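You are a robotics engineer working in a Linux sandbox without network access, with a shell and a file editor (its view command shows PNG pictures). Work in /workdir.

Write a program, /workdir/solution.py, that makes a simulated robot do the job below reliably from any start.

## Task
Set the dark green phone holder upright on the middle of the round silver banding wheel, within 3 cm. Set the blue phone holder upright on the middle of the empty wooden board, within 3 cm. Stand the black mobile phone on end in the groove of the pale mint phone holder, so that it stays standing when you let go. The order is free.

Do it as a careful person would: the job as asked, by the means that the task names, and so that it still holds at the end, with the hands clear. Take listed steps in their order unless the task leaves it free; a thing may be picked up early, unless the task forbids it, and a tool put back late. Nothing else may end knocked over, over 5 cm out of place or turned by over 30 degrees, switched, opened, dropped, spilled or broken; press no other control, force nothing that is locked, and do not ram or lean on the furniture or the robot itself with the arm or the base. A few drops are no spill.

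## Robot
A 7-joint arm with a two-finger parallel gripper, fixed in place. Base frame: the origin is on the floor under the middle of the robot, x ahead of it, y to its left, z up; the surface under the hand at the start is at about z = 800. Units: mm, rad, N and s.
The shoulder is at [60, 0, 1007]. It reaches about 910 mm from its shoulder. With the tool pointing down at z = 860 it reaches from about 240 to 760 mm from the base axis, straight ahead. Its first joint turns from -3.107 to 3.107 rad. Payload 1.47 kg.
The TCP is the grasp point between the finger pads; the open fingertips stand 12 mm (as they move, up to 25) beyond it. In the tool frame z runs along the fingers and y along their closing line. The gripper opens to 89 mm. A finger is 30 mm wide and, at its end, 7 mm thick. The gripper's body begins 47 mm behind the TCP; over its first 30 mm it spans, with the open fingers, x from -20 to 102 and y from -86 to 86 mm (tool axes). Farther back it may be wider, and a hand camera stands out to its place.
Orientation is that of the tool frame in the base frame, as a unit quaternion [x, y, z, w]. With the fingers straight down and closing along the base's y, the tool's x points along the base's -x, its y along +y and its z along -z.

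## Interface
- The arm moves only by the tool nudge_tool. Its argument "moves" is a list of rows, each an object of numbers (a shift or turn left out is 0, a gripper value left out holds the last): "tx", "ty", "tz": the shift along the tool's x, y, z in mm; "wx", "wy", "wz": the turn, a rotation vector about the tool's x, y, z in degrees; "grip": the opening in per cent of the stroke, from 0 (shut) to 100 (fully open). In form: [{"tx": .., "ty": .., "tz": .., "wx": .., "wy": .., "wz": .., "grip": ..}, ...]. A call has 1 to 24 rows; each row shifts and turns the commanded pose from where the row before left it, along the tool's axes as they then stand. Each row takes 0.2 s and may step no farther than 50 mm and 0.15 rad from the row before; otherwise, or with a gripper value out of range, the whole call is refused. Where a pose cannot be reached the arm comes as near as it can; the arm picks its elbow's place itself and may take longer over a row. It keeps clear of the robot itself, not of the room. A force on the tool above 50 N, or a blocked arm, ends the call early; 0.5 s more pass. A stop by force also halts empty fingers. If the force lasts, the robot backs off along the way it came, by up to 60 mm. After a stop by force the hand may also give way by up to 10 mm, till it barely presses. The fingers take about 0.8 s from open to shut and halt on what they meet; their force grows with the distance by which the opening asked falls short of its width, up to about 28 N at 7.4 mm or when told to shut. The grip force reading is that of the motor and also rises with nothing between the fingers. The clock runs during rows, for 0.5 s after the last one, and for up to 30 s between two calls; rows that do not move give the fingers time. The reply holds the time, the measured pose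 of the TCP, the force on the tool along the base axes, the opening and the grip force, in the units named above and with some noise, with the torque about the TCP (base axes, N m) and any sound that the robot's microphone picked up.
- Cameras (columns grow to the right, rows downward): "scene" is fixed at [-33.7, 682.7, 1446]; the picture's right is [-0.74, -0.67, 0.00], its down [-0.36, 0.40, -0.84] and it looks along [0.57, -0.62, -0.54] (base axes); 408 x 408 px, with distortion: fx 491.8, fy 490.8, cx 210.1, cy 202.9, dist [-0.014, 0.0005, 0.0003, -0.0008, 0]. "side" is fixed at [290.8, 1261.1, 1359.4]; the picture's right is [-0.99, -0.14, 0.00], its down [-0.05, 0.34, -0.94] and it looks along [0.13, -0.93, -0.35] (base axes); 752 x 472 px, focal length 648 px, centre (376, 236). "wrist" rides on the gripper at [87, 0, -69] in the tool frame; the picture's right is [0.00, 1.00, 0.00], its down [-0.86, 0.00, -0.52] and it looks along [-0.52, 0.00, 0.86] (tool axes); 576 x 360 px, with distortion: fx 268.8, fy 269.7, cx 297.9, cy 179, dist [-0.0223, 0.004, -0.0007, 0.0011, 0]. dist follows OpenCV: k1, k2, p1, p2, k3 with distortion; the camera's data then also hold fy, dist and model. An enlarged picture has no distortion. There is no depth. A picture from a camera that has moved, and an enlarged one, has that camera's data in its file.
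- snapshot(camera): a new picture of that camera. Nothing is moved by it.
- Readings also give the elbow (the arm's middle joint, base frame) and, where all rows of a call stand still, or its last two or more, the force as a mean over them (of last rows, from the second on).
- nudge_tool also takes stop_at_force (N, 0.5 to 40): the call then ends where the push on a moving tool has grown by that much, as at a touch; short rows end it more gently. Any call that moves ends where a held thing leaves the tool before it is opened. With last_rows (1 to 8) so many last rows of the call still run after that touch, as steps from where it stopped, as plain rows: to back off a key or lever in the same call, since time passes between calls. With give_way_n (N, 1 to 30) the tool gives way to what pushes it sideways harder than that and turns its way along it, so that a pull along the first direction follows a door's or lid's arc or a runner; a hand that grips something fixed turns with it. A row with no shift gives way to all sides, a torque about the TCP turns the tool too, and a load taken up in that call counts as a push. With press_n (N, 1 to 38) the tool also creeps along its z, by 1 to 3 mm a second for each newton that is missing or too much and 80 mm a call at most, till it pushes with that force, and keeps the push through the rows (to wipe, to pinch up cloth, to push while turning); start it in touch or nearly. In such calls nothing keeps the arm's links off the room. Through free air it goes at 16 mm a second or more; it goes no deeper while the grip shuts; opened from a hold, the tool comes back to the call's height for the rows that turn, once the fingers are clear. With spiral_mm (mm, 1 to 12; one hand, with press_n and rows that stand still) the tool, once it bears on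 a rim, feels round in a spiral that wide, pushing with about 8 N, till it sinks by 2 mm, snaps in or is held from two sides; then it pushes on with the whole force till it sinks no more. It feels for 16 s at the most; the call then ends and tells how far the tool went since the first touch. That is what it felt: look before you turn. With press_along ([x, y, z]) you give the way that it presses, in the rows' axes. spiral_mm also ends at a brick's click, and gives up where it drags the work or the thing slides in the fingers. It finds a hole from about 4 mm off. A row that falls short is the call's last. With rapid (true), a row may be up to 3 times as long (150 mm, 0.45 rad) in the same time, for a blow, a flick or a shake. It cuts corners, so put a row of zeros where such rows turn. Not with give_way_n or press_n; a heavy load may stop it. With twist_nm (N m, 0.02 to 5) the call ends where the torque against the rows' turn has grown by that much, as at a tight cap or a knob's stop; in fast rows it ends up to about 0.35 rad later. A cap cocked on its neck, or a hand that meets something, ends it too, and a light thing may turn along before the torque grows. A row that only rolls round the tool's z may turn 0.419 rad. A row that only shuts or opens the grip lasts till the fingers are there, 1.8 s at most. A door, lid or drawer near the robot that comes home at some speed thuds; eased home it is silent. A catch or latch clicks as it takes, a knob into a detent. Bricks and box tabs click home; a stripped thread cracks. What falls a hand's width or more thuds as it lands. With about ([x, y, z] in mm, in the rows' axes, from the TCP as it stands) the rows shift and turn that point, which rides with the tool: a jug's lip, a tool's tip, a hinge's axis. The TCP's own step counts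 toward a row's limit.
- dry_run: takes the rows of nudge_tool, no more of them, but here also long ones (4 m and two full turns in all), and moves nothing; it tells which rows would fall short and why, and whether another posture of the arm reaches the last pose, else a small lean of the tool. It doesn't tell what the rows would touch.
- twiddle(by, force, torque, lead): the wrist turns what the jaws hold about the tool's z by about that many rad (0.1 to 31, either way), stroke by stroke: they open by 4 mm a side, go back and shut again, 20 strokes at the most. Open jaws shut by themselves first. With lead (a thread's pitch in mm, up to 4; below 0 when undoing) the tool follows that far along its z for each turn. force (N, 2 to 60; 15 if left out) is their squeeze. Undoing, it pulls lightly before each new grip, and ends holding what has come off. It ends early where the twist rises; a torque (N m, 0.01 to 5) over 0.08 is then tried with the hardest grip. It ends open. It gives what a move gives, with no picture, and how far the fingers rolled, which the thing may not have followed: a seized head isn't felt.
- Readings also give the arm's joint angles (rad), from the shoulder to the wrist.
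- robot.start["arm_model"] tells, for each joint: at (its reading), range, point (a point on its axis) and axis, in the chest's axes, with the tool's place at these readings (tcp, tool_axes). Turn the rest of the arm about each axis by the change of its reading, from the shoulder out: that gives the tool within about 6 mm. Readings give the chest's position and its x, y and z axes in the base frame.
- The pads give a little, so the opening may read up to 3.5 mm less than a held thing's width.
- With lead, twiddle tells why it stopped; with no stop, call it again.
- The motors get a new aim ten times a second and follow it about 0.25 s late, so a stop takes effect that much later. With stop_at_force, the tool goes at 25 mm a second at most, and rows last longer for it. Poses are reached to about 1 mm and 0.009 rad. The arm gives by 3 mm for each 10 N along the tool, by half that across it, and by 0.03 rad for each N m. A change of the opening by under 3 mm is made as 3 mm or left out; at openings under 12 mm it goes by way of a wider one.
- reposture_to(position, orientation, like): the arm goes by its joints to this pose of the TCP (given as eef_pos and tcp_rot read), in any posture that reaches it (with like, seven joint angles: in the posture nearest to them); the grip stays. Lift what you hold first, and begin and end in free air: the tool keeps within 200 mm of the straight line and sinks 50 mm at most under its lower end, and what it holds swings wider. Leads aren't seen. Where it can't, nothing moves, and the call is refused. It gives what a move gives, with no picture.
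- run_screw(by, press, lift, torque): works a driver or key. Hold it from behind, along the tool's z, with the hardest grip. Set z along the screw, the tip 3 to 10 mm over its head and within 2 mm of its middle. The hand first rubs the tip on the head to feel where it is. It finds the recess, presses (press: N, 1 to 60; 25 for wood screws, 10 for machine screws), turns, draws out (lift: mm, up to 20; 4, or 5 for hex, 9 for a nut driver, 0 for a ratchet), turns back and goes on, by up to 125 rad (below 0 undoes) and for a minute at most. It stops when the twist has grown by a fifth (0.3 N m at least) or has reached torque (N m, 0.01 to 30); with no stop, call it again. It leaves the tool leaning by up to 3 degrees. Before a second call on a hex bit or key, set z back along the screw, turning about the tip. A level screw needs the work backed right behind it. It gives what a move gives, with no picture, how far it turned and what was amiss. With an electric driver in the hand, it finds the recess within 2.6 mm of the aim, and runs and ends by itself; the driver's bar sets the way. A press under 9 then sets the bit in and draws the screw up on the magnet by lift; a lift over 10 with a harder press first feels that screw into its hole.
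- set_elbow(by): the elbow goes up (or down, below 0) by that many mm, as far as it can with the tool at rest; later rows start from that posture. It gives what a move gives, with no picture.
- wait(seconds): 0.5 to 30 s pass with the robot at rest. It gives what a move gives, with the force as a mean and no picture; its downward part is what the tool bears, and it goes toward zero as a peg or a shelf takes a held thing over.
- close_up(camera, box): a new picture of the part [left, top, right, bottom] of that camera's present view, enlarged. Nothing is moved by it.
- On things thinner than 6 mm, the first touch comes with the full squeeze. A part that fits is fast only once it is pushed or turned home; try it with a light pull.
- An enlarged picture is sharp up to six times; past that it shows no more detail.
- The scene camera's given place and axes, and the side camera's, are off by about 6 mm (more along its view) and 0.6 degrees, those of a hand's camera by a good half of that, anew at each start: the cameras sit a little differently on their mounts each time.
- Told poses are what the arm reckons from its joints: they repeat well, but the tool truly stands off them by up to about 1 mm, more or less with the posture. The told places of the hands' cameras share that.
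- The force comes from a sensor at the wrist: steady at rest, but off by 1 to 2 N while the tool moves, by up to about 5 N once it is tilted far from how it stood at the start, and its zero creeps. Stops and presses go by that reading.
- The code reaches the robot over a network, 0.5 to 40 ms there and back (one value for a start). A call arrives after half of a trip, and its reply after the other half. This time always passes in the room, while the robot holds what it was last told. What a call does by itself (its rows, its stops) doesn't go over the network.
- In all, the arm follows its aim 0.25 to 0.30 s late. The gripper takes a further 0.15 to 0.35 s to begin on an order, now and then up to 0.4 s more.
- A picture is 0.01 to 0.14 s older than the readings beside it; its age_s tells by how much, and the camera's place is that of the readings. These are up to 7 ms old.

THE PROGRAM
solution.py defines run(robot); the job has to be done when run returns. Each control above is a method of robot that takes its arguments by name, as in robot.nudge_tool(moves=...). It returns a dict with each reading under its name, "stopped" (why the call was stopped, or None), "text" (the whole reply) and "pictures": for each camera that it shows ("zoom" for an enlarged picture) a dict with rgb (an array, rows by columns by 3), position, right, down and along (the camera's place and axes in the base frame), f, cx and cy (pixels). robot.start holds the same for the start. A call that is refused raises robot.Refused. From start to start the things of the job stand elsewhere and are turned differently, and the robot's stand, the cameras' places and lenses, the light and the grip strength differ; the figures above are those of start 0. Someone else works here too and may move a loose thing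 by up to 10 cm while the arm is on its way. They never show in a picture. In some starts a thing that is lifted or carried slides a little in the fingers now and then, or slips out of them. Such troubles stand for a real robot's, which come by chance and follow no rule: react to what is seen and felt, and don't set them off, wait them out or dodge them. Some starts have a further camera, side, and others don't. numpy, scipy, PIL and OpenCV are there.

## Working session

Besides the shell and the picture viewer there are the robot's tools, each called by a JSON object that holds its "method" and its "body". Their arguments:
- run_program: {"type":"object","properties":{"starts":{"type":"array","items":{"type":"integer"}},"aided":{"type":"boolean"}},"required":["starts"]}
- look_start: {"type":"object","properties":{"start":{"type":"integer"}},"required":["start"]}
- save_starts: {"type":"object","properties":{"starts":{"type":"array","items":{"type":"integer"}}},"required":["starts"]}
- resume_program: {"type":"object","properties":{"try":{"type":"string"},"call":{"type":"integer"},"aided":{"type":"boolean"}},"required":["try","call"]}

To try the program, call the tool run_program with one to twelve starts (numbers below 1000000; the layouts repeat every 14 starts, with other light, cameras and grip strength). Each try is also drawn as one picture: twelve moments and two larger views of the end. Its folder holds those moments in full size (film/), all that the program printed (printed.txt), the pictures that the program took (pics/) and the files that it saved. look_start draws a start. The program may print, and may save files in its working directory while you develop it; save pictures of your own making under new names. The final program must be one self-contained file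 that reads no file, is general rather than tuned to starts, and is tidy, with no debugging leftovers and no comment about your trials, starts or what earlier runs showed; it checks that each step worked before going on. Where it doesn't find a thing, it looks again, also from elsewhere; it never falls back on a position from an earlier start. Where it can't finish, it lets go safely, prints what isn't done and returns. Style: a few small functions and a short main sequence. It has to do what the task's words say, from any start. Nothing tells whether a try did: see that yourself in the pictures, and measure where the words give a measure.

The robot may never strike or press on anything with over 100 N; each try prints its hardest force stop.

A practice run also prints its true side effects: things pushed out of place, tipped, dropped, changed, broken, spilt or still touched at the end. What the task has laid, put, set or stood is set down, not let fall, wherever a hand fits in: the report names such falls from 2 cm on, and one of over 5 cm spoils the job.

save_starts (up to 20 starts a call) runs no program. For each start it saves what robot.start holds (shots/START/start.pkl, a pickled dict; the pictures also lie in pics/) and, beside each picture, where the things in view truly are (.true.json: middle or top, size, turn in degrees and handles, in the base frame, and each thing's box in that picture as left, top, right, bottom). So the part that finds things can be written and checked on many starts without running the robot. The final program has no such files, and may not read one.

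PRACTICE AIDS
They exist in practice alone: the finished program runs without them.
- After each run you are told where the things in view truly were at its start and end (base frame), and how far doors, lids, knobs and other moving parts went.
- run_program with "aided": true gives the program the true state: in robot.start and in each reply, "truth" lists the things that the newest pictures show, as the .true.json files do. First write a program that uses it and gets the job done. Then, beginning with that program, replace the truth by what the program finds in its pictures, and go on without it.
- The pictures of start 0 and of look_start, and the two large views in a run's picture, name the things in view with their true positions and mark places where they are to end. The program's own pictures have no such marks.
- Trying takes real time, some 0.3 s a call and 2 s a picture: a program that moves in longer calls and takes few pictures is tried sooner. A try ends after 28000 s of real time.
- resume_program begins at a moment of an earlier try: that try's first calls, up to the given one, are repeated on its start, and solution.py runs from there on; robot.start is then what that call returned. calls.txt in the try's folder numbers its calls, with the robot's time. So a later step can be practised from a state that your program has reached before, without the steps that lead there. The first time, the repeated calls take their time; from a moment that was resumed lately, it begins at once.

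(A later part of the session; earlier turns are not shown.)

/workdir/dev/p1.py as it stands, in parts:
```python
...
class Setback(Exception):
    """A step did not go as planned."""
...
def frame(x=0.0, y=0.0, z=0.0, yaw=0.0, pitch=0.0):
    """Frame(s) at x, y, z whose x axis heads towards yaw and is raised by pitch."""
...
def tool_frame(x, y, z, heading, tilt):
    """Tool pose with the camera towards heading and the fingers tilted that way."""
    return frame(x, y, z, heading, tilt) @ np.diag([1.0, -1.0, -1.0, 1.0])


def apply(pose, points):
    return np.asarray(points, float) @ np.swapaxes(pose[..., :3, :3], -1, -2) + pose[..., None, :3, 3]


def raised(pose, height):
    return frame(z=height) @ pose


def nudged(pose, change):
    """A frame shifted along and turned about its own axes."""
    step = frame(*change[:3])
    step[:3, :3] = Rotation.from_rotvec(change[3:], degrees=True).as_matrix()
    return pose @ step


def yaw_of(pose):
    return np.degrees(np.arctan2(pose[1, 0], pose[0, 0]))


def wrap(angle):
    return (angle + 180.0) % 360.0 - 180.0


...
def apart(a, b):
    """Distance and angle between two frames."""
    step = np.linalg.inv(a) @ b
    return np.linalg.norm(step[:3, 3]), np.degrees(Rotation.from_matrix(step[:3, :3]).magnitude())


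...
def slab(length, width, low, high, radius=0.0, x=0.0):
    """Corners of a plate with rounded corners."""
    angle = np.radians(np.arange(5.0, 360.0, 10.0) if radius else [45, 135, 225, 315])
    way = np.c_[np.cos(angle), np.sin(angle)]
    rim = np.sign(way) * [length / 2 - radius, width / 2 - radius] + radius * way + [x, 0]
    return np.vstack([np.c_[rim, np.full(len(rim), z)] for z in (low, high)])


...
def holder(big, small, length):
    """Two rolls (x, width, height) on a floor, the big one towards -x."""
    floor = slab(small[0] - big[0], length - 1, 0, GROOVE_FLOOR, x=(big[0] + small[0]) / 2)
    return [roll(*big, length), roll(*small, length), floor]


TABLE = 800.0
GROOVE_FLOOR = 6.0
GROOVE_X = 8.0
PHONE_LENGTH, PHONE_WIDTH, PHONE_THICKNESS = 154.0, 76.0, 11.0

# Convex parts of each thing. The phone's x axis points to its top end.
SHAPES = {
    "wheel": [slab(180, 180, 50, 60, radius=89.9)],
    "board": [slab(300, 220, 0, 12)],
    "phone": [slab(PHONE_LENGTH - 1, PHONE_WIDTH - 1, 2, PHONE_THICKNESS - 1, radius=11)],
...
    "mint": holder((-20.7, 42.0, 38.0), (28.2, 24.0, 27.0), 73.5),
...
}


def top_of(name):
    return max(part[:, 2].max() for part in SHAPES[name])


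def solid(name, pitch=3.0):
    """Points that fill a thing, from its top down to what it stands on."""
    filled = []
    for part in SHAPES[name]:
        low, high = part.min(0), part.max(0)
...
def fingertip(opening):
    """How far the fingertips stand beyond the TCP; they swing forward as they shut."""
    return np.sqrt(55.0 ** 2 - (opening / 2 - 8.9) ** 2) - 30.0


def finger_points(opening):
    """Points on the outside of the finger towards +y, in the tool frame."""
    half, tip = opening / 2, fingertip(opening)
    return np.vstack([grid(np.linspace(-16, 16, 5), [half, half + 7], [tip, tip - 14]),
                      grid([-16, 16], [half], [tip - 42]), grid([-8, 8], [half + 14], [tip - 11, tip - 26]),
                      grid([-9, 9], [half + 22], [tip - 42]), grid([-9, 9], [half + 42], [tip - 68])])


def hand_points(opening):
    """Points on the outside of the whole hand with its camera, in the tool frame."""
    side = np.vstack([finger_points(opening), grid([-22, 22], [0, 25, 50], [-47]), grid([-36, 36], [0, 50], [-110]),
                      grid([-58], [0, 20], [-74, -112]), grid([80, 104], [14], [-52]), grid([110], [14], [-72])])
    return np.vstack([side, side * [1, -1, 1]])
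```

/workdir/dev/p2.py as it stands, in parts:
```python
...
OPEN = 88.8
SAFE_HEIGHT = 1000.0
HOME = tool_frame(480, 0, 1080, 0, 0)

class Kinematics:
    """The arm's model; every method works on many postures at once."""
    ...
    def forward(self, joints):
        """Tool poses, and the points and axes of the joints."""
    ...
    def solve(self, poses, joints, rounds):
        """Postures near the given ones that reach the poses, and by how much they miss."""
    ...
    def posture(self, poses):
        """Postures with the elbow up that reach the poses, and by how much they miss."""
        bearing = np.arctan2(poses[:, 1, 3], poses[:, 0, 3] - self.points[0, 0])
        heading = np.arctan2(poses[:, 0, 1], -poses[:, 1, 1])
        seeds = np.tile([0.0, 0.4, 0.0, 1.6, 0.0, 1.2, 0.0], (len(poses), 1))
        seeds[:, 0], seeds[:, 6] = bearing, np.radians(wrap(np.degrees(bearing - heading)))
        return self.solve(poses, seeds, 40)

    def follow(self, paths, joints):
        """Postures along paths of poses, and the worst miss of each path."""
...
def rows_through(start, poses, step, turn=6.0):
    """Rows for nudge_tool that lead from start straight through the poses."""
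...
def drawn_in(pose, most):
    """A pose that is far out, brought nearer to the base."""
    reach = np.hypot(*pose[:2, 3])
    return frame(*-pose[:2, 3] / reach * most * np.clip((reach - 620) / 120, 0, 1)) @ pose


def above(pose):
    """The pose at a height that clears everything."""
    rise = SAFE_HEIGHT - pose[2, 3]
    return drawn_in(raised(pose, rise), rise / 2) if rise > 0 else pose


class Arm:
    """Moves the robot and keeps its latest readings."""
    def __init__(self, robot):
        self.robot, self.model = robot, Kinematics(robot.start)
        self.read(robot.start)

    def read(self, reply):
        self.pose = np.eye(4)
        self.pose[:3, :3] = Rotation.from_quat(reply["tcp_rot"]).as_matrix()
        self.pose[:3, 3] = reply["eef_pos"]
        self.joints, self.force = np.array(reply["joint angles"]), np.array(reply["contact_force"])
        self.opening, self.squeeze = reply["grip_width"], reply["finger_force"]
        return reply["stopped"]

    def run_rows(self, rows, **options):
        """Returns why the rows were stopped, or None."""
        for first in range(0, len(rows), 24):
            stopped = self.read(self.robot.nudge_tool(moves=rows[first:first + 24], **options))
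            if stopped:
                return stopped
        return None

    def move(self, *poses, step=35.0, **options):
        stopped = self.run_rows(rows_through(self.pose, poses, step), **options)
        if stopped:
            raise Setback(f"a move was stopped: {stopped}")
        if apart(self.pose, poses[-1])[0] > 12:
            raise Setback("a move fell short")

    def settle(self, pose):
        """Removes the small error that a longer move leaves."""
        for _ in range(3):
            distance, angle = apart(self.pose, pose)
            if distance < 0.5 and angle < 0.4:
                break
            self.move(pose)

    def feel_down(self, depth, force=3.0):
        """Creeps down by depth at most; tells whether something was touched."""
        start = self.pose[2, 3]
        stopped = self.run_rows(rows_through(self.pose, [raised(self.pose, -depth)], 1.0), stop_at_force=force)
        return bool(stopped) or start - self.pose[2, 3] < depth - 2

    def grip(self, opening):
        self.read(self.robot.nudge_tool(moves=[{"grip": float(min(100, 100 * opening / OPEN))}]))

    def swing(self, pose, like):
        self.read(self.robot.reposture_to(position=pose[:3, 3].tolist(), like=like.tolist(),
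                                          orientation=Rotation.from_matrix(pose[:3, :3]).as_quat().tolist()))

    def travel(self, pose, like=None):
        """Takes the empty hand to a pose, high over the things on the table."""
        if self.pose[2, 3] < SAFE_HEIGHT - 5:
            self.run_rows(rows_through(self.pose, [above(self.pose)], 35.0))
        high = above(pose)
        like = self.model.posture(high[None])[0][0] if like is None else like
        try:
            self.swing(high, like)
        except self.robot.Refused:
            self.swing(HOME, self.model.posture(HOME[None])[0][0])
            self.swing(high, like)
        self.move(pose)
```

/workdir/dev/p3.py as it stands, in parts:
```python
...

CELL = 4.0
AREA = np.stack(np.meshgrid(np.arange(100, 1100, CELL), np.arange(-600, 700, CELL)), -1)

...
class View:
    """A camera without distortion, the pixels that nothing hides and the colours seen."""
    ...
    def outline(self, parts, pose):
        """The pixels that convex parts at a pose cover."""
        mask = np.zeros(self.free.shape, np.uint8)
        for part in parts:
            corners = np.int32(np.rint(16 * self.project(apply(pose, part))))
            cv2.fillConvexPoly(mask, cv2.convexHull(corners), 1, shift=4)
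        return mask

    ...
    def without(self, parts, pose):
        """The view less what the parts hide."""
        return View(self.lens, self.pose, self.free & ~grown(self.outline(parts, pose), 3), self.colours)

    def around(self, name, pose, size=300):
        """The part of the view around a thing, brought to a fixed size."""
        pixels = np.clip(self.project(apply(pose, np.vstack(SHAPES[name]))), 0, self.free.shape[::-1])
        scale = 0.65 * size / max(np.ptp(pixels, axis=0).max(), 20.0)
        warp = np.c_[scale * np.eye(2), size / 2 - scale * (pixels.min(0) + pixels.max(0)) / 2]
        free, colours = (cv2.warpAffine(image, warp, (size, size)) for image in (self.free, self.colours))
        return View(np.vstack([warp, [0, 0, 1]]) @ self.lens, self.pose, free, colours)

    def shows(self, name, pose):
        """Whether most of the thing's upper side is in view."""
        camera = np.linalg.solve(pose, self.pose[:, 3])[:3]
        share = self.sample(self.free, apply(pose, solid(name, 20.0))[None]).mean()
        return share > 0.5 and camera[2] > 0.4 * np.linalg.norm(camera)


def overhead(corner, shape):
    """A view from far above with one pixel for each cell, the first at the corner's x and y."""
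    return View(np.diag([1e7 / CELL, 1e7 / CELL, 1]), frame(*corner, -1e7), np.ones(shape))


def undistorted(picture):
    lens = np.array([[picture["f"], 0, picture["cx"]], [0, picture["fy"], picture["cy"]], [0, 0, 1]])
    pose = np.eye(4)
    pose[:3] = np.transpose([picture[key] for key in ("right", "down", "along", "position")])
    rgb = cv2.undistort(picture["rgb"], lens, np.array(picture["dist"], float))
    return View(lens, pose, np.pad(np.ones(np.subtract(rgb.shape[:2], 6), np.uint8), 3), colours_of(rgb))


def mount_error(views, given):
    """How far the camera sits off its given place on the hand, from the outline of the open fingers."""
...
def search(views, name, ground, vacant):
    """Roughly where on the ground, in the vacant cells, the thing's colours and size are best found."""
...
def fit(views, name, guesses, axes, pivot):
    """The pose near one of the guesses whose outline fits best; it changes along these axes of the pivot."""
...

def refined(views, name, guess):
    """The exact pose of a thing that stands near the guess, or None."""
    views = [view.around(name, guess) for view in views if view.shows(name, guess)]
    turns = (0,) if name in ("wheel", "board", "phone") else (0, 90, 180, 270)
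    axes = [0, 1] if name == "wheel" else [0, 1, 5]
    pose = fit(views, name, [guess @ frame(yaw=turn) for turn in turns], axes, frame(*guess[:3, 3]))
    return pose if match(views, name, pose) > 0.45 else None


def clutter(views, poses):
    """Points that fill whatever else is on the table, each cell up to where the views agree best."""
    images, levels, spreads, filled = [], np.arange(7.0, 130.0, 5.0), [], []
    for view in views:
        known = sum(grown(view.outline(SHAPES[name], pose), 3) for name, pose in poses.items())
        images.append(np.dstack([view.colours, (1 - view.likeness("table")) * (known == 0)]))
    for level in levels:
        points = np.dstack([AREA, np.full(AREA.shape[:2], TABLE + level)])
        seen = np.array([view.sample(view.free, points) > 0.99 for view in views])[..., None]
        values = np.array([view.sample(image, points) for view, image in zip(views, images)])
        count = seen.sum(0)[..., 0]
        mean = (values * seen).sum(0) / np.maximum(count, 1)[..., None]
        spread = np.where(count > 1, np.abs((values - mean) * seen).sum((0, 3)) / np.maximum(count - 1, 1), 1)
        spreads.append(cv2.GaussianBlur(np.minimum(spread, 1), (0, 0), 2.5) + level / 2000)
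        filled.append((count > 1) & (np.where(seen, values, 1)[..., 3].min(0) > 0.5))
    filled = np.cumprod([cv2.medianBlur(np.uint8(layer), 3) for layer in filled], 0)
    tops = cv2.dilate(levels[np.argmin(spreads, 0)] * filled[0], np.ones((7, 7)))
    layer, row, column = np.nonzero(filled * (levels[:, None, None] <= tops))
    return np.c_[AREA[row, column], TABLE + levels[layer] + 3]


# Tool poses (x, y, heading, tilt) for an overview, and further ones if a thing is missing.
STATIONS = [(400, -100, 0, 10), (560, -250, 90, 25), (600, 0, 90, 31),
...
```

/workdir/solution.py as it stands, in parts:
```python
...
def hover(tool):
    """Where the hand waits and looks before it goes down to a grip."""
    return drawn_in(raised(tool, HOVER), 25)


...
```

```bash
cd /workdir && python3 - <<'E'
s=open('dev/p3.py').read()
a=s.index('def refined('); b=s.index('def clutter(')
s=s[:a]+'''def refined(views, name, guess, turns=(0,)):
    """The exact pose of a thing that stands near the guess, at one of these turns; None if it doesn't."""
    views = [view.around(name, guess) for view in views if view.shows(name, guess)]
    guesses = [guess @ frame(yaw=turn) for turn in (turns if name in HOLDERS else (0,))]
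    pose = fit(views, name, guesses, [0, 1] if name == "wheel" else [0, 1, 5], frame(*guess[:3, 3]))
    return pose if match(views, name, pose) > GOOD_MATCH else None


'''+s[b:]
s=s.replace("CELL = 4.0\n","GOOD_MATCH = 0.42\nCELL = 4.0\n")
a=s.index('# Tool poses (x, y, heading, tilt) for an overview')
s=s[:a]+'''def resting_poses(mint):
    """The phone's poses when it leans in the groove on either end."""
    return [mint @ frame(GROOVE_X + 4, 0, GROOVE_FLOOR + 2, 180, 90 - REST_LEAN) @ np.linalg.inv(foot) for foot in FEET]


# Tool poses (x, y, heading, tilt) for an overview, and further ones for when a thing is missing.
STATIONS = [(400, -100, 0, 10), (560, -250, 90, 25), (600, 0, 90, 31),
            (600, 230, 90, 31), (560, 400, 90, 31), (620, 150, 0, 42)]
MORE_STATIONS = [(600, -200, 0, 42), (420, -380, 0, 25), (400, 100, 0, 25), (420, 380, 0, 25), (600, 380, 0, 45)]


class World:
    """What the hand camera has shown of the things on the table."""

    def __init__(self, arm):
        self.arm, self.poses, self.clutter, self.phone_stands = arm, {}, None, False
        self.mount_error = self.table_colour = None

    def shoot(self, pose=None):
        """A picture from the given pose of the tool or from here, and the tool's pose."""
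        if pose is not None:
            self.arm.travel(pose)
        self.arm.rest()
        return undistorted(self.arm.robot.snapshot(camera="wrist")["pictures"]["wrist"]), self.arm.pose

    def calibrate(self, shots):
        views = [view for view, _ in shots]
        self.mount_error = mount_error(views, np.mean([np.linalg.solve(tool, view.pose) for view, tool in shots], 0))
        self.table_colour = np.median([view.colours[:200] for view in views], (0, 1, 2))

    def corrected(self, view, tool):
        """The view from the camera's true place, less the fingers and the table's colour."""
        view = View(view.lens, nudged(view.pose, self.mount_error), view.free, view.colours - self.table_colour)
        finger = finger_points(self.arm.opening)
        return view.without([finger, finger * [1, -1, 1]], tool)

    def view(self, pose=None):
        return self.corrected(*self.shoot(pose))

    def pose(self, name):
        if name not in self.poses:
            raise Setback(f"the {TITLES[name]} is not to be seen")
        return self.poses[name]

    def ground_for(self, name):
        """For each cell: how high the thing would stand there, and whether there is room for it."""
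        ground, vacant = np.full(AREA.shape[:2], TABLE), np.ones(AREA.shape[:2], bool)
        for other, pose in self.poses.items():
            covered = overhead(AREA[0, 0], ground.shape).outline(SHAPES[other], pose) > 0
            if other not in BASES:
                vacant &= ~covered
            elif name not in BASES:
                ground[covered] += top_of(other)
        return ground, vacant | (name in BASES)

    def locate(self, name, views):
        """Finds a thing where it was, else anywhere in the views; forgets it if they don't show it."""
        last = self.poses.pop(name, None)
        pose = None if last is None else refined(views, name, last, (0, 90, 270))
        if pose is None:
            pose = refined(views, name, search(views, name, *self.ground_for(name)), (0, 90, 180, 270))
        if pose is not None:
            self.poses[name] = pose
        return pose is not None

    def locate_standing_phone(self, views):
        for rest in resting_poses(self.poses["mint"]) if "mint" in self.poses else []:
            pose = refined(views, "phone", rest)
            if pose is not None and np.all(np.less(apart(pose, rest), (15, 15))):
                self.poses["phone"] = pose
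                return True
        if self.phone_stands:
            self.poses.pop("phone", None)
        return False

    def survey(self):
        """Finds all things from above, and looks from more places if one is missing."""
        shots, before_mint = [], []
        if "mint" in self.poses:
            before_mint = [(*apply(self.poses["mint"], [[140, 0, 0]])[0, :2], yaw_of(self.poses["mint"]) + 180, 42)]
        for stations in (before_mint + STATIONS, MORE_STATIONS):
            shots += [self.shoot(tool_frame(x, y, TABLE + 320, heading, tilt)) for x, y, heading, tilt in stations]
            if self.mount_error is None:
                self.calibrate(shots)
            views = [self.corrected(*shot) for shot in shots]
            self.phone_stands = self.locate_standing_phone(views)
            for name in SHAPES:
                if not (self.phone_stands and name in ("phone", "mint")):
                    self.locate(name, views)
            if set(SHAPES) - set(self.poses) <= {"lime"}:
                break
        self.clutter = cKDTree(clutter(views, self.poses), balanced_tree=False)

    def stays_put(self, name):
        """Looks for a thing from here, and from above if need be; tells whether it is where it was."""
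        last = self.pose(name)
        if self.locate(name, [self.view()]):
            return np.all(np.less(apart(last, self.poses[name]), (7, 7)))
        self.survey()
        return False

    def obstacles(self, names):
        return cKDTree(np.vstack([apply(self.poses[name], solid(name)) for name in names]), balanced_tree=False)
'''
open('dev/p3.py','w').write(s)

s=open('dev/p1.py').read()
a=s.index('# Convex parts of each thing'); b=s.index('def top_of')
s=s[:a]+'''# Convex parts of each thing. The phone's x axis points to its top end.
SHAPES = {
    "wheel": [slab(180, 180, 50, 60, radius=89.9)],
    "board": [slab(300, 220, 0, 12)],
    "phone": [slab(PHONE_LENGTH - 1, PHONE_WIDTH - 1, 2, PHONE_THICKNESS - 1, radius=11)],
    "lime": holder((-18.5, 39.0, 40.0), (26.0, 24.0, 28.0), 76.0),
    "green": holder((-25.5, 33.2, 33.0), (28.8, 27.0, 28.0), 71.6),
    "blue": holder((-20.2, 35.0, 34.0), (26.0, 23.5, 27.5), 73.2),
    "mint": holder((-20.7, 42.0, 38.0), (28.2, 24.0, 27.0), 73.5),
}
BASES, HOLDERS = ("wheel", "board"), ("lime", "green", "blue", "mint")
TITLES = {"wheel": "banding wheel", "board": "empty board", "phone": "phone",
          "green": "dark green holder", "blue": "blue holder", "mint": "mint holder"}

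# Frames in the middle of the phone's bottom end and of its top end, with x towards its middle.
FEET = [frame(yaw=flip) @ frame(-PHONE_LENGTH / 2, 0, PHONE_THICKNESS / 2) for flip in (0, 180)]
INSERT_LEAN, RELEASE_LEAN, REST_LEAN = 4.0, 20.0, 24.0


'''+s[b:]
open('dev/p1.py','w').write(s)

s=open('dev/p2.py').read()
s=s.replace("SAFE_HEIGHT = 1000.0\nHOME = tool_frame(480, 0, 1080, 0, 0)","SAFE_HEIGHT = TABLE + 230\nHOME = tool_frame(480, 0, TABLE + 280, 0, 0)")
s=s.replace('''        self.robot, self.model = robot, Kinematics(robot.start)
''','''        self.robot, self.model, self.shut = robot, Kinematics(robot.start), False
''')
s=s.replace('''        self.joints, self.force = np.array(reply["joint angles"]), np.array(reply["contact_force"])
        self.opening, self.squeeze = reply["grip_width"], reply["finger_force"]
        return reply["stopped"]
''','''        self.opening, self.force = reply["grip_width"], np.array(reply["contact_force"])
        return reply["stopped"]

    def rest(self):
        """Lets the arm come to rest, for a sharp picture and fresh readings."""
        self.read(self.robot.wait(seconds=0.5))

    def holds(self):
        return self.shut and self.opening > 20
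''')
a=s.index('    def settle('); b=s.index('    def swing(')
s=s[:a]+'''    def settle(self, pose):
        """Removes the small error that a longer move leaves."""
        for _ in range(2):
            if np.any(np.greater(apart(self.pose, pose), (0.7, 0.5))):
                self.move(pose)

    def feel_down(self, depth, step=1.0, force=3.0):
        """Creeps down by depth at most; tells whether something was touched."""
        start = self.pose[2, 3]
        stopped = self.run_rows(rows_through(self.pose, [raised(self.pose, -depth)], step), stop_at_force=force)
        return bool(stopped) or start - self.pose[2, 3] < depth - 3

    def grip(self, opening):
        self.shut = opening == 0
        self.read(self.robot.nudge_tool(moves=[{"grip": float(min(100, 100 * opening / OPEN))}]))

    def rise(self):
        if self.pose[2, 3] < SAFE_HEIGHT - 5:
            self.run_rows(rows_through(self.pose, [hover(self.pose), above(self.pose)], 25.0))

'''+s[b:]
s=s.replace('''        if self.pose[2, 3] < SAFE_HEIGHT - 5:
            self.run_rows(rows_through(self.pose, [above(self.pose)], 35.0))
        high = above(pose)
''','''        self.rise()
        high = above(pose)
''').replace('''            self.swing(high, like)
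        self.move(pose)''','''            self.swing(high, like)
        if high is not pose:
            self.move(pose)''')
s=s.replace('''def above(pose):
    """The pose at a height that clears everything."""
    rise = SAFE_HEIGHT - pose[2, 3]
    return drawn_in(raised(pose, rise), rise / 2) if rise > 0 else pose
''','''def hover(pose):
    """Where the hand looks before it goes down to a pose, and where it comes up again."""
    return drawn_in(raised(pose, 90), 25)


def above(pose):
    """The pose at a height that clears everything."""
    rise = SAFE_HEIGHT - pose[2, 3]
    return drawn_in(raised(pose, rise), rise / 2) if rise > 0 else pose
''')
s=s.replace('''        if self.pose[2, 3] < SAFE_HEIGHT - 5:
            self.run_rows(rows_through(self.pose, [hover(self.pose), above(self.pose)], 25.0))
''','''        """Goes up from between the things to a height that clears them all."""
        way = [pose for pose in (hover(self.pose), above(self.pose)) if self.pose[2, 3] + 5 < pose[2, 3] < SAFE_HEIGHT + 1]
        self.run_rows(rows_through(self.pose, way, 25.0))
''')
open('dev/p2.py','w').write(s)
E
cat > dev/p4.py <<'E'


# ---------------------------------------------------------------- planning

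# tool: the tool's pose in the thing's frame; opening: before the fingers shut; width: after
Grip = namedtuple("Grip", "tool opening width cost")
# pivot: the frame in the thing that is to end at place (x, y, z, yaw, pitch), coming down by drop
Goal = namedtuple("Goal", "pivot place turn drop cost")
Plan = namedtuple("Plan", "grip goal posture lift")


def low_grip(x, heading, tilt, gap, opening, width, cost):
    """A grip centred on x whose lowest fingertip corner ends gap above the ground."""
    lean = np.radians(tilt)
    back = 8 * np.sin(lean) * np.array([np.cos(np.radians(heading)), np.sin(np.radians(heading))])
    height = gap + fingertip(width) * np.cos(lean) + 16 * abs(np.sin(lean))
    return Grip(tool_frame(x - back[0], -back[1], height, heading, tilt), opening, width, cost)


def holder_grips(name):
    """By the ends of the rolls, across the big roll, or across both rolls."""
    big, small, _ = SHAPES[name]
    length, span, girth = np.ptp(big[:, 1]) + 1, small[:, 0].max() - big[:, 0].min(), np.ptp(big[:, 0])
    middle = big[:, 0].mean()
    kinds = [(middle + 10, 0, 3, OPEN, length, 0), (middle + 10, 0, 14, OPEN, length, 22),
             (middle, 90, 9, girth + 10, girth, 25)]
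    if span < OPEN - 10:
        kinds.append((0, 90, 3, OPEN, span, 6))
    return [low_grip(x, heading + flip, tilt, gap, opening, width, cost + abs(tilt) / 4)
            for x, heading, gap, opening, width, cost in kinds
            for flip in (0, 180) for tilt in (0, 12, 24, 34, 42, 48, 54, 60)]


def phone_grips():
    """By the long sides, clear of the buttons, and tilted so that the hand stays up when the phone stands."""
    return [low_grip(x, heading, tilt, 1.3, OPEN, PHONE_WIDTH, abs(tilt) / 2)
            for heading, tilt, x in ((0, -9, -14), (0, -15, -14), (0, -22, -15), (180, 45, -6), (180, 52, -6),
                                     (180, -15, -9), (180, -22, -9), (0, 45, -7), (0, 52, -7))]


def holder_goals(world, name, base):
    """The middle of the base's top, at any turn."""
    x, y, z = world.pose(base)[:3, 3] + [0, 0, top_of(base)]
    yaw = yaw_of(world.pose(name))
    return [Goal(np.eye(4), (x, y, z, yaw + turn, 0), turn, 32, abs(turn) / 60) for turn in range(-180, 181, 30)]


def phone_goals(world, name, base):
    """One end in the groove and the screen towards the small roll; rather the top end up."""
    x, y, z = apply(world.pose(base), [[GROOVE_X, 0, GROOVE_FLOOR]])[0]
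    goals = []
    for foot, cost in zip(FEET, (0, 40)):
        yaw = yaw_of(world.pose(name) @ foot)
        turn = wrap(yaw_of(world.pose(base)) + 180 - yaw)
        goals += [Goal(foot, (x, y, z, yaw + way, 90 - INSERT_LEAN), way, 60, cost + abs(way) / 60)
                  for way in (turn, turn - np.copysign(360, turn))]
    return goals


def goal_pose(goal, up, pitch):
    """The thing's pose at a height over its goal and at a pitch."""
    x, y, z, yaw, _ = goal.place
    return frame(x, y, z + up, yaw, pitch) @ np.linalg.inv(goal.pivot)


def carry_path(pose, goal, lift):
    """Poses of the thing: 2 up, 20 across, 6 tipping it up and 3 down."""
    up, pitch = max(goal.drop, pose[2, 3] + lift - goal.place[2]), goal.place[4]
    first, last = [*pose[:2, 3], pose[2, 3] + lift, 0], [*goal_pose(goal, up, 0)[:3, 3], goal.turn]
    x, y, z, turn = np.linspace(first, last, 21)[1:].T
    return np.concatenate([raised(pose, np.array([lift / 2, lift])), frame(x, y, z, yaw_of(pose) + turn),
                           goal_pose(goal, up, np.linspace(0, pitch, 7)[1:]),
                           goal_pose(goal, np.linspace(up, 0, 4)[1:], pitch)])


def crowding(free, least, plenty):
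    """Cost of a clearance: nothing from plenty on, and no go under least."""
    return np.where(free < least, np.inf, 25 * np.clip((plenty - free) / (plenty - least), 0, 1) ** 2)


def nearness(points, obstacles, least, plenty):
    """Cost of how near each plan's points come to the obstacles."""
    distance, low = np.full(points.shape[:-1], float(plenty)), points[..., 2] < obstacles.maxes[2] + plenty
    distance[low] = obstacles.query(points[low], distance_upper_bound=plenty)[0]
    return crowding(distance.reshape(len(points), -1).min(1), least, plenty)


def tightness(points, things, world, least, plenty):
    """The same for the known things and the clutter; that is less sure, so it bars no plan."""
    return nearness(points, things, least, plenty) + np.minimum(nearness(points, world.clutter, least, plenty), 35)


def strain(model, postures, miss, things, world):
    """Cost of postures that are nearly stretched out, near a joint's limit, or low with the forearm."""
    tool, points, _ = model.forward(postures.reshape(-1, 7))
    reach = np.linalg.norm(points[:, 4] - points[:, 1], axis=1).reshape(len(postures), -1).max(1)
    longest = np.linalg.norm(np.diff(model.points[[1, 3, 4]], axis=0), axis=1).sum()
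    room = np.minimum(postures - model.limits[0], model.limits[1] - postures).min((1, 2))
    chain = [points[:, 3], points[:, 4], apply(tool, [[0, 0, -247]])[:, 0], apply(tool, [[0, 0, -140]])[:, 0]]
    axis = np.concatenate([np.linspace(a, b, count, axis=1) for a, b, count in zip(chain, chain[1:], (8, 2, 4))], 1)
    axis = axis.reshape(len(postures), -1, 3)
    return (np.where(miss > 3, np.inf, 0) + crowding(longest - reach, 0.5, 15) + crowding(room, 0.1, 0.5)
            + tightness(axis, things, world, 53, 78) + crowding(axis[..., 2].min(1) - TABLE, 53, 78))


def usable_grips(model, world, name, grips, things):
    """The best grips that can be reached from above: cost, grip, posture over it and at it."""
    tools = [world.pose(name) @ grip.tool for grip in grips]
    paths = np.array([[hover(tool)] + [raised(tool, height) for height in (top_of(name) + 8, 10, 0)] for tool in tools])
    postures, miss = model.follow(paths, model.posture(paths[:, 0])[0])
    hands = apply(paths, np.array([hand_points(grip.opening) for grip in grips])[:, None])
    costs = (strain(model, postures, miss, things, world) + [grip.cost for grip in grips]
             + tightness(hands, things, world, 2, 10) + nearness(hands, world.obstacles([name]), 2, 5)
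             + crowding(hands[..., 2].min((1, 2)) - TABLE, 0, 1))
    return [(costs[i], grips[i], postures[i, 0], postures[i, -1]) for i in np.argsort(costs)[:6] if costs[i] < np.inf]


def make_plan(model, world, name, grips, goals):
    """The best way to grip the thing and to carry it, as low as is safe, to one of the goals."""
    things = world.obstacles(set(world.poses) - {name})
    options = [(cost + goal.cost + lift / 8, at, Plan(grip, goal, over, lift))
               for cost, grip, over, at in usable_grips(model, world, name, grips, things)
               for goal in goals for lift in (34, 48, 66, 90, 130)]
    if not options:
        raise Setback(f"there is no room or reach to grip the {TITLES[name]}")
    costs, starts, plans = zip(*options)
    carried = np.array([carry_path(world.pose(name), plan.goal, plan.lift) for plan in plans])
    paths = carried @ np.array([plan.grip.tool for plan in plans])[:, None]
    hands = apply(paths[:, 2:], np.array([hand_points(plan.grip.opening) for plan in plans])[:, None])
    costs = (strain(model, *model.follow(paths, np.array(starts)), things, world) + costs
             + tightness(hands, things, world, 3, 20) + crowding(hands[..., 2].min((1, 2)) - TABLE, 3, 20)
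             + tightness(apply(carried[:, 2:28], solid(name, 30.0)), things, world, 8, 26))
    if costs.min() == np.inf:
        raise Setback(f"there is no free way for the {TITLES[name]}")
    return plans[np.argmin(costs)]
E
cat > dev/p5.py <<'E'


# ---------------------------------------------------------------- handling

class Load:
    """A thing in the fingers: how it sits there, and the way that it has come."""

    def __init__(self, arm, world, name, grip):
        self.arm, self.world, self.name, self.grip = arm, world, name, grip
        self.seat, self.trail = grip.tool, [world.poses.pop(name)]

    def pose(self):
        return self.arm.pose @ np.linalg.inv(self.seat)

    def check(self):
        """Sees how the thing sits now, as it may slide; returns the view past it."""
        view = self.world.view()
        views = [view.around(self.name, self.pose())]
        pose = fit(views, self.name, [self.pose()], [0, 2, 4], self.arm.pose)
        if abs(self.arm.opening - self.grip.width) > 8 or match(views, self.name, pose) < GOOD_MATCH:
            raise Setback(f"the {TITLES[self.name]} has slipped")
        self.seat = np.linalg.solve(pose, self.arm.pose)
        return view.without(SHAPES[self.name], pose)

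    def lift(self, poses):
        self.arm.move(*poses @ self.seat, step=9.0)
        self.trail.append(poses[-1])
        self.check()
        if np.any(np.greater(apart(self.seat, self.grip.tool), (2 + top_of(self.name) / 3, 15))):
            raise Setback(f"the {TITLES[self.name]} has slid in the fingers")

    def carry(self, poses):
        """Takes the thing through the poses, with a check after each stretch."""
        corners, stretch = np.vstack(SHAPES[self.name]), []
        for count, pose in enumerate(poses, 1):
            stretch.append(pose)
            if count == len(poses) or np.abs(apply(pose, corners) - apply(self.trail[-1], corners)).max() > 110:
                self.arm.move(*np.array(self.trail[-1:] + stretch) @ self.seat, step=25.0)
                self.trail, stretch = self.trail + stretch, []
                self.check()

    def confirm(self, base):
        """Makes sure that what the thing is to go on has stayed where it was."""
        last = self.world.pose(base)
        views = [self.check().around(base, last)]
        best = match(views, base, fit(views, base, [last], [0, 1], frame(*last[:3, 3])))
        if match(views, base, last) < max(0.3, best - 0.2):
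            raise Setback(f"the {TITLES[base]} is no longer where it was")

    def lower(self, pose):
        """Sets the thing down on a pose by feel."""
        height = max(self.pose()[2, 3] - pose[2, 3], 12)
        self.arm.settle(raised(pose, height) @ self.seat)
        touched = self.arm.feel_down(height - 10, step=3.0, force=5.0) or self.arm.feel_down(20)
        self.check()
        if not touched or abs(self.pose()[2, 3] - pose[2, 3]) > 8 or apart(self.pose(), pose)[1] > 15:
            raise Setback(f"the {TITLES[self.name]} has not come to rest where it should")

    def put_back(self):
        origin = self.trail[0]
        self.carry(self.trail[-2:0:-1])
        self.lower(origin)


def pick(arm, world, name, base, grips, goals):
    """Goes down to a thing, with a look at it from two heights, grips it and returns the plan for it."""
    for _ in range(6):
        plan = make_plan(arm.model, world, name, grips, goals(world, name, base))
        arm.travel(hover(world.pose(name) @ plan.grip.tool), plan.posture)
        if world.stays_put(name):
            arm.grip(plan.grip.opening)
            arm.move(raised(world.pose(name) @ plan.grip.tool, top_of(name) + 8), step=20.0)
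            if world.stays_put(name):
                break
    else:
        raise Setback(f"the {TITLES[name]} is never where it was last seen")
    tool = world.pose(name) @ plan.grip.tool
    arm.settle(raised(tool, top_of(name) + 8))
    arm.move(tool, step=5.0, stop_at_force=5.0)
    arm.settle(tool)
    arm.grip(0)
    if abs(arm.opening - plan.grip.width) > 5:
        raise Setback(f"the fingers have shut to {arm.opening:.0f} mm on the {TITLES[name]}")
    return plan


def bring(arm, world, name, base, grips, goals):
    """Picks a thing up and lowers it on its base; if that goes wrong, takes it back."""
    plan = pick(arm, world, name, base, grips, goals)
    path = carry_path(world.pose(name), plan.goal, plan.lift)
    load = Load(arm, world, name, plan.grip)
    try:
        load.lift(path[:2])
        load.carry(path[2:28 if plan.goal.place[4] else 22])
        load.confirm(base)
        load.lower(path[-1])
    except Setback:
        arm.rest()
        if arm.holds():
            load.put_back()
        raise
    return load


def let_go(arm):
    """Lowers what the fingers may still hold till it is borne, frees it and lifts the open hand clear."""
    arm.rest()
    if arm.holds():
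        arm.feel_down(150, step=1.5)
        arm.grip(arm.opening + 13)
    arm.rise()
    arm.grip(OPEN)


# ---------------------------------------------------------------- the job

def set_holder(arm, world, name, base):
    load = bring(arm, world, name, base, holder_grips(name), holder_goals)
    arm.grip(load.grip.opening)


def stand_phone(arm, world, name, base):
    """Lowers the phone into the groove nearly upright, leans it back on the big roll and lets go."""
    x, y = world.pose(base)[:2, 3]
    over = tool_frame(x, y, TABLE + 140, yaw_of(world.poses.pop(base)) + 180, 31) @ frame(-33, 0, -20)
    if not world.locate(base, [world.view(over)]):
        raise Setback(f"the {TITLES[base]} is no longer where it was")
    bring(arm, world, name, base, phone_grips(), phone_goals)
    hinge = world.pose(base) @ frame(GROOVE_X, 0, GROOVE_FLOOR + 10)
    leaning = hinge @ frame(pitch=np.linspace(0, RELEASE_LEAN - INSERT_LEAN, 9)) @ np.linalg.inv(hinge)
    arm.move(*leaning @ raised(arm.pose, 2), step=3.0)
    if arm.force[2] < 0:
        arm.feel_down(6)
    arm.grip(OPEN)
    arm.move(arm.pose @ frame(z=-60), step=10.0)


def is_done(world, name, base):
    if name == "phone":
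        return world.phone_stands
    if name not in world.poses or base not in world.poses:
        return False
    offset = world.poses[name][:3, 3] - world.poses[base][:3, 3]
    return np.hypot(*offset[:2]) < 18 and abs(offset[2] - top_of(base)) < 3


STEPS = [(set_holder, "green", "wheel"), (set_holder, "blue", "board"), (stand_phone, "phone", "mint")]
MOST_TRIES = 9


def run(robot):
    arm = Arm(robot)
    world = World(arm)
    undone, tries = STEPS, dict.fromkeys(STEPS, 0)
    for _ in range(len(STEPS) * MOST_TRIES + 1):
        try:
            let_go(arm)
            world.survey()
            undone = [step for step in STEPS if not is_done(world, *step[1:])]
            step = min(undone, key=lambda step: tries[step] // 3, default=None)
            if step is None or tries[step] == MOST_TRIES:
                break
            tries[step] += 1
            step[0](arm, world, *step[1:])
        except (Setback, robot.Refused) as reason:
            print(f"Setback: {reason}")
    else:
        let_go(arm)
    for _, name, base in undone:
        print(f"Not done: the {TITLES[name]} is not on the {TITLES[base]}.")
    if not undone:
        print("Done: both holders are in place and the phone stands in the groove.")
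E
cat > dev/harness.py <<'E'


import pickle as _pickle, traceback as _tb, time as _time
_EV=[]
class _Spy:
    def __init__(s,robot): s._r=robot; s.start=robot.start; s.Refused=robot.Refused; s.log=[]; s.calls=[]; s.last=robot.start; s.n=0
    def __getattr__(s,name):
        f=getattr(s._r,name)
        def call(**kw):
            s.n+=1
            try: rep=f(**kw)
            except s._r.Refused as e:
                print('  refused',s.n,name,e); raise
            if 'eef_pos' in rep: s.last=rep
            if rep.get('stopped') and 'stop_at_force' not in kw: print('  stopped',s.n,rep['stopped'][:60])
            s.calls.append(dict(n=s.n,name=name,kw=kw,rep={k:v for k,v in rep.items() if k!='pictures'}))
            if name in('snapshot','close_up'):
                p=dict(list(rep['pictures'].values())[0])
                s.log.append(dict(n=s.n,kw=kw,pic=p,truth=rep.get('truth'),read={k:s.last[k] for k in('eef_pos','tcp_rot','grip_width','clock')}))
            return rep
        return call
_run=run; _spy=None
def _ev(*a): _EV.append((_spy.n,round(_spy.last['clock'],1))+a)
def _p(P): return None if P is None else [*np.round(P[:3,3],1).tolist(),round(float(yaw_of(P)),1),round(float(np.degrees(np.arcsin(np.clip(P[2,0],-1,1)))),1)]
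_match=match; _M=[0]
def match(*a):
    _M[0]=round(float(_match(*a)),2); _M.append(_M[0]); return _M[0]
_locate=World.locate
def _l(s,name,views):
    r=_locate(s,name,views); _ev('locate',name,len(views),_p(s.poses.get(name)),_M[0]); return r
World.locate=_l
_lsp=World.locate_standing_phone
def _l2(s,views):
    r=_lsp(s,views); _ev('standing',r,_p(s.poses.get('phone')),_M[0]); return r
World.locate_standing_phone=_l2
_mp=make_plan
def make_plan(model,world,name,grips,goals):
    t=_time.process_time(); p=_mp(model,world,name,grips,goals); T=p.grip.tool
    _ev('plan',name,'at',np.round(T[:3,3]).tolist(),'head',round(yaw_of(T)),'tilt',round(np.degrees(np.arcsin(T[2,0]))),'turn',round(p.goal.turn),'lift',p.lift,'cpu',round(_time.process_time()-t,1)); return p
_ck=Load.check
def _c(s):
    try: return _ck(s)
    finally:
        d=np.linalg.solve(s.seat,s.grip.tool)
        _ev('check',s.name,_p(s.pose()),'slide',np.round(d[[0,2],3],1).tolist(),round(apart(s.seat,s.grip.tool)[1],1),_M[0],s.arm.opening,_spy.last['finger_force'],'Fz',s.arm.force[2].item())
Load.check=_c
_cf=Load.confirm
def _c2(s,base):
    try: return _cf(s,base)
    finally: _ev('confirm',base,_M[-2:])
Load.confirm=_c2
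_init=Setback.__init__
def _i(s,m): _init(s,m); _ev('SETBACK',m)
Setback.__init__=_i
def run(robot):
    global _spy
    _spy=spy=_Spy(robot)
    try: _run(spy)
    finally:
        _pickle.dump(dict(start=robot.start,log=spy.log,calls=spy.calls),open('log.pkl','wb'))
        open('events.txt','w').write('\n'.join(' '.join(map(str,e)) for e in _EV)+'\n')
E
cat > dev/mk.sh <<'E'
cd /workdir; cat dev/p1.py dev/p2.py dev/p3.py dev/p4.py dev/p5.py $1 > solution.py; python3 -m py_compile solution.py && wc -l solution.py
E
sh dev/mk.sh dev/harness.py; du -sh runs; df -h /workdir | tail -1
```

```text
1011 solution.py
595M	runs
/dev/vda        252G  2.0G   80G   3% /
```

{"method": "run_program", "body": {"starts": [0,7]}}

```text
start 0: the program ran to its end; ended at 310 s after 244 calls; force stops 0; side effects: none; picture: runs/006_start0/film.png
truly, at the start (base frame, mm): dark green phone holder middle [589.0, 169.0, 817.0], turned -41.0 degrees; banding wheel top top [640.0, -170.0, 860.0], turned -90.0 degrees; blue phone holder middle [715.0, 147.0, 818.0], turned 52.0 degrees; ware board top [344.0, 82.0, 812.0], turned 90.0 degrees; mobile phone middle [556.0, 351.0, 805.0], turned -8.0 degrees; mint phone holder groove top [430.0, 350.0, 806.0], turned -90.0 degrees; banding wheel middle [640.0, -170.0, 854.0], turned to 0.0 degrees (shut 0.0, open 360.0); bisque phone holder middle [500.0, -349.0, 818.0], turned -10.0 degrees; ware board middle [344.0, 82.0, 806.0], turned 90.0 degrees; banding wheel base middle [640.0, -170.0, 820.0], turned -90.0 degrees; needle tool middle [561.0, 21.0, 805.0], turned -138.0 degrees; damp clay phone holder middle [639.0, -351.0, 819.0], turned 10.0 degrees
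truly, at the end (base frame, mm): dark green phone holder middle [642.0, -168.0, 877.0], turned -41.0 degrees; banding wheel top top [640.0, -170.0, 860.0], turned -90.0 degrees; blue phone holder middle [343.0, 82.0, 830.0], turned 143.0 degrees; ware board top [344.0, 82.0, 812.0], turned 90.0 degrees; mobile phone middle [431.0, 377.0, 878.0], turned 0.0 degrees; mint phone holder groove top [430.0, 350.0, 806.0], turned -90.0 degrees; needle tool middle [561.0, 21.0, 805.0], turned -138.0 degrees; lime green phone holder middle [775.0, 325.0, 820.0], turned -171.0 degrees; mint phone holder middle [430.0, 358.0, 820.0], turned -90.0 degrees; banding wheel middle [640.0, -170.0, 854.0], turned to 0.4 degrees (shut 0.0, open 360.0); lime glaze jar lid middle [965.0, 220.0, 889.0], turned -90.0 degrees; mint glaze jar lid middle [973.0, 105.0, 889.0], turned -96.0 degrees; ware board middle [344.0, 82.0, 806.0], turned 90.0 degrees; black glaze brush middle [814.0, -75.0, 806.0], turned -87.0 degrees; banding wheel base middle [640.0, -170.0, 820.0], turned -90.0 degrees
truly, parts that move: banding wheel turns from 0 (shut) to 360 (open) degrees: 0 at the start, 0 to 1 on the way, 0.4 at the end; kiln door latch turns from 0 (shut) to 90 (open) degrees: -0 at the start, -0 to -0 on the way, -0 at the end; phone side button slides from 0 (shut) to 1 (open) mm: -0 at the start, -0 to -0 on the way, -0 at the end; volume down button slides from 0 (shut) to 1 (open) mm: -0 at the start, -0 to -0 on the way, -0 at the end; volume up button slides from 0 (shut) to 1 (open) mm: -0 at the start, -0 to -0 on the way, -0 at the end
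  stopped 155 stopped in row 6: the held thing left the tool; the commande
Setback: a move was stopped: stopped in row 6: the held thing left the tool; the commanded pose is now the measured one
Done: both holders are in place and the phone stands in the groove.

start 7: the program ran to its end; ended at 270 s after 203 calls; force stops 0; side effects: none; picture: runs/006_start7/film.png
truly, at the start (base frame, mm): dark green phone holder middle [700.0, 42.0, 817.0], turned -25.0 degrees; banding wheel top top [640.0, -170.0, 860.0], turned -90.0 degrees; blue phone holder middle [818.0, 213.0, 818.0], turned 163.0 degrees; ware board top [327.0, -93.0, 812.0], turned -115.0 degrees; mobile phone middle [591.0, 294.0, 805.0], turned 46.0 degrees; mint phone holder groove top [430.0, 350.0, 806.0], turned -90.0 degrees; ware board middle [327.0, -93.0, 806.0], turned -115.0 degrees; banding wheel middle [640.0, -170.0, 854.0], turned to 0.0 degrees (shut 0.0, open 360.0); needle tool middle [561.0, 21.0, 805.0], turned -138.0 degrees; bisque phone holder middle [500.0, -349.0, 818.0], turned -10.0 degrees; banding wheel base middle [640.0, -170.0, 820.0], turned -90.0 degrees; damp clay phone holder middle [640.0, -351.0, 819.0], turned 10.0 degrees
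truly, at the end (base frame, mm): dark green phone holder middle [639.0, -170.0, 877.0], turned -25.0 degrees; banding wheel top top [640.0, -170.0, 860.0], turned -89.0 degrees; blue phone holder middle [325.0, -93.0, 830.0], turned -77.0 degrees; ware board top [327.0, -93.0, 812.0], turned -115.0 degrees; mobile phone middle [430.0, 377.0, 878.0], turned 0.0 degrees; mint phone holder groove top [430.0, 350.0, 806.0], turned -90.0 degrees; needle tool middle [561.0, 21.0, 805.0], turned -138.0 degrees; lime green phone holder middle [775.0, 325.0, 820.0], turned -171.0 degrees; mint phone holder middle [430.0, 358.0, 820.0], turned -90.0 degrees; banding wheel middle [640.0, -170.0, 854.0], turned to 0.8 degrees (shut 0.0, open 360.0); lime glaze jar lid middle [965.0, 220.0, 889.0], turned -90.0 degrees; mint glaze jar lid middle [973.0, 105.0, 889.0], turned -96.0 degrees; black glaze brush middle [814.0, -75.0, 806.0], turned -87.0 degrees; banding wheel base middle [640.0, -170.0, 820.0], turned -90.0 degrees
truly, parts that move: banding wheel turns from 0 (shut) to 360 (open) degrees: 0 at the start, 0 to 0.8 on the way, 0.8 at the end; volume down button slides from 0 (shut) to 1 (open) mm: -0 at the start, -0 to -0 on the way, -0 at the end; phone side button slides from 0 (shut) to 1 (open) mm: -0 at the start, -0 to -0 on the way, -0 at the end; volume up button slides from 0 (shut) to 1 (open) mm: -0 at the start, -0 to -0 on the way, -0 at the end
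Done: both holders are in place and the phone stands in the groove.
```

```bash
cd /workdir && cat runs/006_start0/events.txt
```

```text
20 22.0 standing False None 0
20 22.0 locate wheel 6 [641.5, -168.5, 800.0, 0.0, 0.0] 0.96
20 22.0 locate board 6 [343.1, 81.9, 800.0, 90.5, 0.0] 0.94
20 22.0 locate phone 6 [558.2, 351.5, 800.0, 82.6, 0.0] 0.87
20 22.0 locate lime 6 [777.2, 326.0, 800.0, -171.0, 0.0] 0.73
20 22.0 locate green 6 [590.9, 170.3, 800.0, -40.6, 0.0] 0.79
20 22.0 locate blue 6 [717.4, 147.8, 800.0, 52.1, 0.0] 0.93
20 22.0 locate mint 6 [432.1, 359.0, 800.0, -90.1, 0.0] 0.94
20 22.0 plan green at [-16.0, 0.0, 21.0] head 0 tilt 0 turn 0 lift 66 cpu 1.2
24 34.9 locate green 1 [589.3, 169.4, 800.0, -40.1, 0.0] 0.88
28 38.1 locate green 1 [589.1, 169.5, 800.0, -40.3, 0.0] 0.87
35 47.0 check green [588.9, 169.3, 865.4, -40.1, 0.2] slide [-0.4, 0.5] 0.1 0.83 73.5 28.5 Fz -1.5
38 50.3 check green [607.4, 50.1, 875.4, -40.5, 1.1] slide [0.0, -0.2] 1.4 0.86 73.5 27.9 Fz -1.3
41 53.7 check green [625.9, -66.7, 883.4, -40.0, 0.8] slide [-0.6, 1.0] 2.2 0.88 73.5 27.8 Fz -1.3
44 56.7 check green [641.4, -168.9, 892.4, -40.5, 0.0] slide [-0.0, 0.9] 2.0 0.89 73.5 27.6 Fz -1.4
46 57.9 check green [641.4, -168.9, 892.0, -40.5, -0.1] slide [-0.1, 1.3] 1.9 0.9 73.5 27.3 Fz -1.5
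46 57.9 confirm wheel [0.95, 0.93]
50 64.4 check green [642.1, -168.9, 860.4, -40.5, -0.7] slide [0.4, 0.6] 1.2 0.89 73.5 27.6 Fz 0.1
75 92.4 standing False [558.2, 351.5, 800.0, 82.6, 0.0] -0.03
75 92.4 locate wheel 7 [641.4, -168.8, 800.0, 0.0, 0.0] 0.65
75 92.4 locate board 7 [343.1, 81.5, 800.0, 90.4, 0.0] 0.94
75 92.4 locate phone 7 [558.6, 351.9, 800.0, 82.6, 0.0] 0.86
75 92.4 locate lime 7 [777.8, 326.1, 800.0, -170.7, 0.0] 0.73
75 92.4 locate green 7 [643.1, -167.3, 860.0, -41.1, 0.0] 0.84
75 92.4 locate blue 7 [717.2, 147.8, 800.0, 52.4, 0.0] 0.93
75 92.4 locate mint 7 [432.5, 359.7, 800.0, -90.1, 0.0] 0.94
75 92.4 plan blue at [-12.0, 0.0, 23.0] head 0 tilt 12 turn 90 lift 34 cpu 5.6
79 108.3 locate blue 1 [715.4, 147.3, 800.0, 52.8, 0.0] 0.92
83 111.4 locate blue 1 [714.9, 147.1, 800.0, 52.7, 0.0] 0.91
92 121.1 check blue [714.3, 146.9, 833.5, 52.6, 0.5] slide [-0.9, -0.1] 0.5 0.93 74.0 27.5 Fz -1.6
95 124.0 check blue [622.0, 130.5, 835.8, 75.3, -0.5] slide [-1.1, 0.7] 0.2 0.93 74.0 27.8 Fz -1.4
98 127.1 check blue [511.0, 110.5, 840.0, 101.8, 0.2] slide [-1.3, 0.1] 0.2 0.93 74.0 27.9 Fz -1.3
101 130.0 check blue [417.7, 93.9, 841.6, 124.8, 0.2] slide [-2.1, 0.8] 0.3 0.92 74.0 27.1 Fz -1.3
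104 132.7 check blue [343.6, 81.2, 843.7, 142.7, 0.4] slide [-2.2, 1.0] 1.0 0.89 74.0 27.9 Fz -1.4
106 133.8 check blue [343.5, 81.2, 843.7, 142.7, 0.2] slide [-2.0, 1.0] 0.7 0.89 74.0 28.1 Fz -1.3
106 133.8 confirm board [0.98, 0.97]
110 140.1 check blue [342.9, 81.7, 811.9, 142.7, 1.7] slide [-3.1, 1.9] 2.3 0.9 74.0 27.4 Fz 0.1
135 168.1 standing False [558.6, 351.9, 800.0, 82.6, 0.0] 0.0
135 168.1 locate wheel 7 [641.4, -168.7, 800.0, 0.0, 0.0] 0.65
135 168.1 locate board 7 [343.3, 81.8, 800.0, 90.4, 0.0] 0.83
135 168.1 locate phone 7 [558.5, 352.0, 800.0, 82.5, 0.0] 0.87
135 168.1 locate lime 7 [777.7, 326.2, 800.0, -170.8, 0.0] 0.73
135 168.1 locate green 7 [643.4, -167.1, 860.0, -40.7, 0.0] 0.81
135 168.1 locate blue 7 [344.5, 81.4, 812.0, 144.0, 0.0] 0.84
135 168.1 locate mint 7 [432.2, 359.4, 800.0, -90.0, 0.0] 0.94
139 179.7 locate mint 1 [431.0, 358.7, 800.0, -90.0, 0.0] 0.95
139 179.7 plan phone at [-13.0, 0.0, 20.0] head 0 tilt -9 turn 8 lift 66 cpu 1.5
144 187.3 locate phone 1 [556.6, 350.9, 800.0, 83.1, 0.0] 0.81
148 190.7 locate phone 1 [556.3, 350.1, 800.0, 82.8, 0.0] 0.79
155 198.5 SETBACK a move was stopped: stopped in row 6: the held thing left the tool; the commanded pose is now the measured one
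180 224.9 standing False None 0.0
180 224.9 locate wheel 7 [641.3, -168.6, 800.0, 0.0, 0.0] 0.65
180 224.9 locate board 7 [343.8, 81.9, 800.0, 90.7, 0.0] 0.83
180 224.9 locate phone 7 [558.3, 350.0, 800.0, 84.5, 0.0] 0.86
180 224.9 locate lime 7 [777.7, 326.1, 800.0, -170.6, 0.0] 0.74
180 224.9 locate green 7 [643.2, -167.0, 860.0, -40.6, 0.0] 0.82
180 224.9 locate blue 7 [344.3, 81.3, 812.0, 143.1, 0.0] 0.84
180 224.9 locate mint 7 [432.3, 359.2, 800.0, -90.0, 0.0] 0.95
184 235.2 locate mint 1 [431.1, 358.4, 800.0, -89.9, 0.0] 0.95
184 235.2 plan phone at [-13.0, 0.0, 20.0] head 0 tilt -9 turn 6 lift 66 cpu 1.3
189 242.6 locate phone 1 [556.1, 349.2, 800.0, 84.7, 0.0] 0.83
193 245.9 locate phone 1 [556.1, 348.5, 800.0, 84.6, 0.0] 0.76
199 253.2 check phone [556.0, 348.1, 866.3, 84.9, 0.1] slide [-0.3, -0.4] 0.3 0.81 77.2 27.6 Fz -2.7
202 258.5 check phone [450.9, 415.7, 861.5, 89.0, 0.0] slide [-0.4, -0.5] 0.2 0.83 77.2 27.5 Fz -2.6
205 263.5 check phone [431.2, 395.8, 927.6, 90.4, 57.0] slide [-0.4, -0.5] 0.0 0.78 77.2 27.5 Fz -1.8
208 266.8 check phone [431.0, 362.7, 941.5, 89.4, 86.4] slide [-1.5, 0.7] 0.3 0.8 77.2 27.6 Fz -1.3
210 268.0 check phone [430.9, 362.7, 941.2, 89.4, 86.5] slide [-1.8, 0.8] 0.4 0.84 77.2 27.7 Fz -1.2
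210 268.0 confirm mint [0.9, 0.9]
216 278.1 check phone [431.2, 360.7, 881.5, 91.3, 85.3] slide [-0.9, -0.0] 0.1 0.83 77.2 27.7 Fz 0.9
244 310.2 standing True [433.1, 382.2, 876.1, 89.9, 66.0] 0.77
244 310.2 locate wheel 7 [641.3, -168.5, 800.0, 0.0, 0.0] 0.65
244 310.2 locate board 7 [343.3, 81.8, 800.0, 90.6, 0.0] 0.82
244 310.2 locate lime 7 [777.7, 326.0, 800.0, -171.0, 0.0] 0.73
244 310.2 locate green 7 [643.4, -166.9, 860.0, -41.1, 0.0] 0.83
244 310.2 locate blue 7 [344.3, 81.1, 812.0, 143.5, 0.0] 0.84
```

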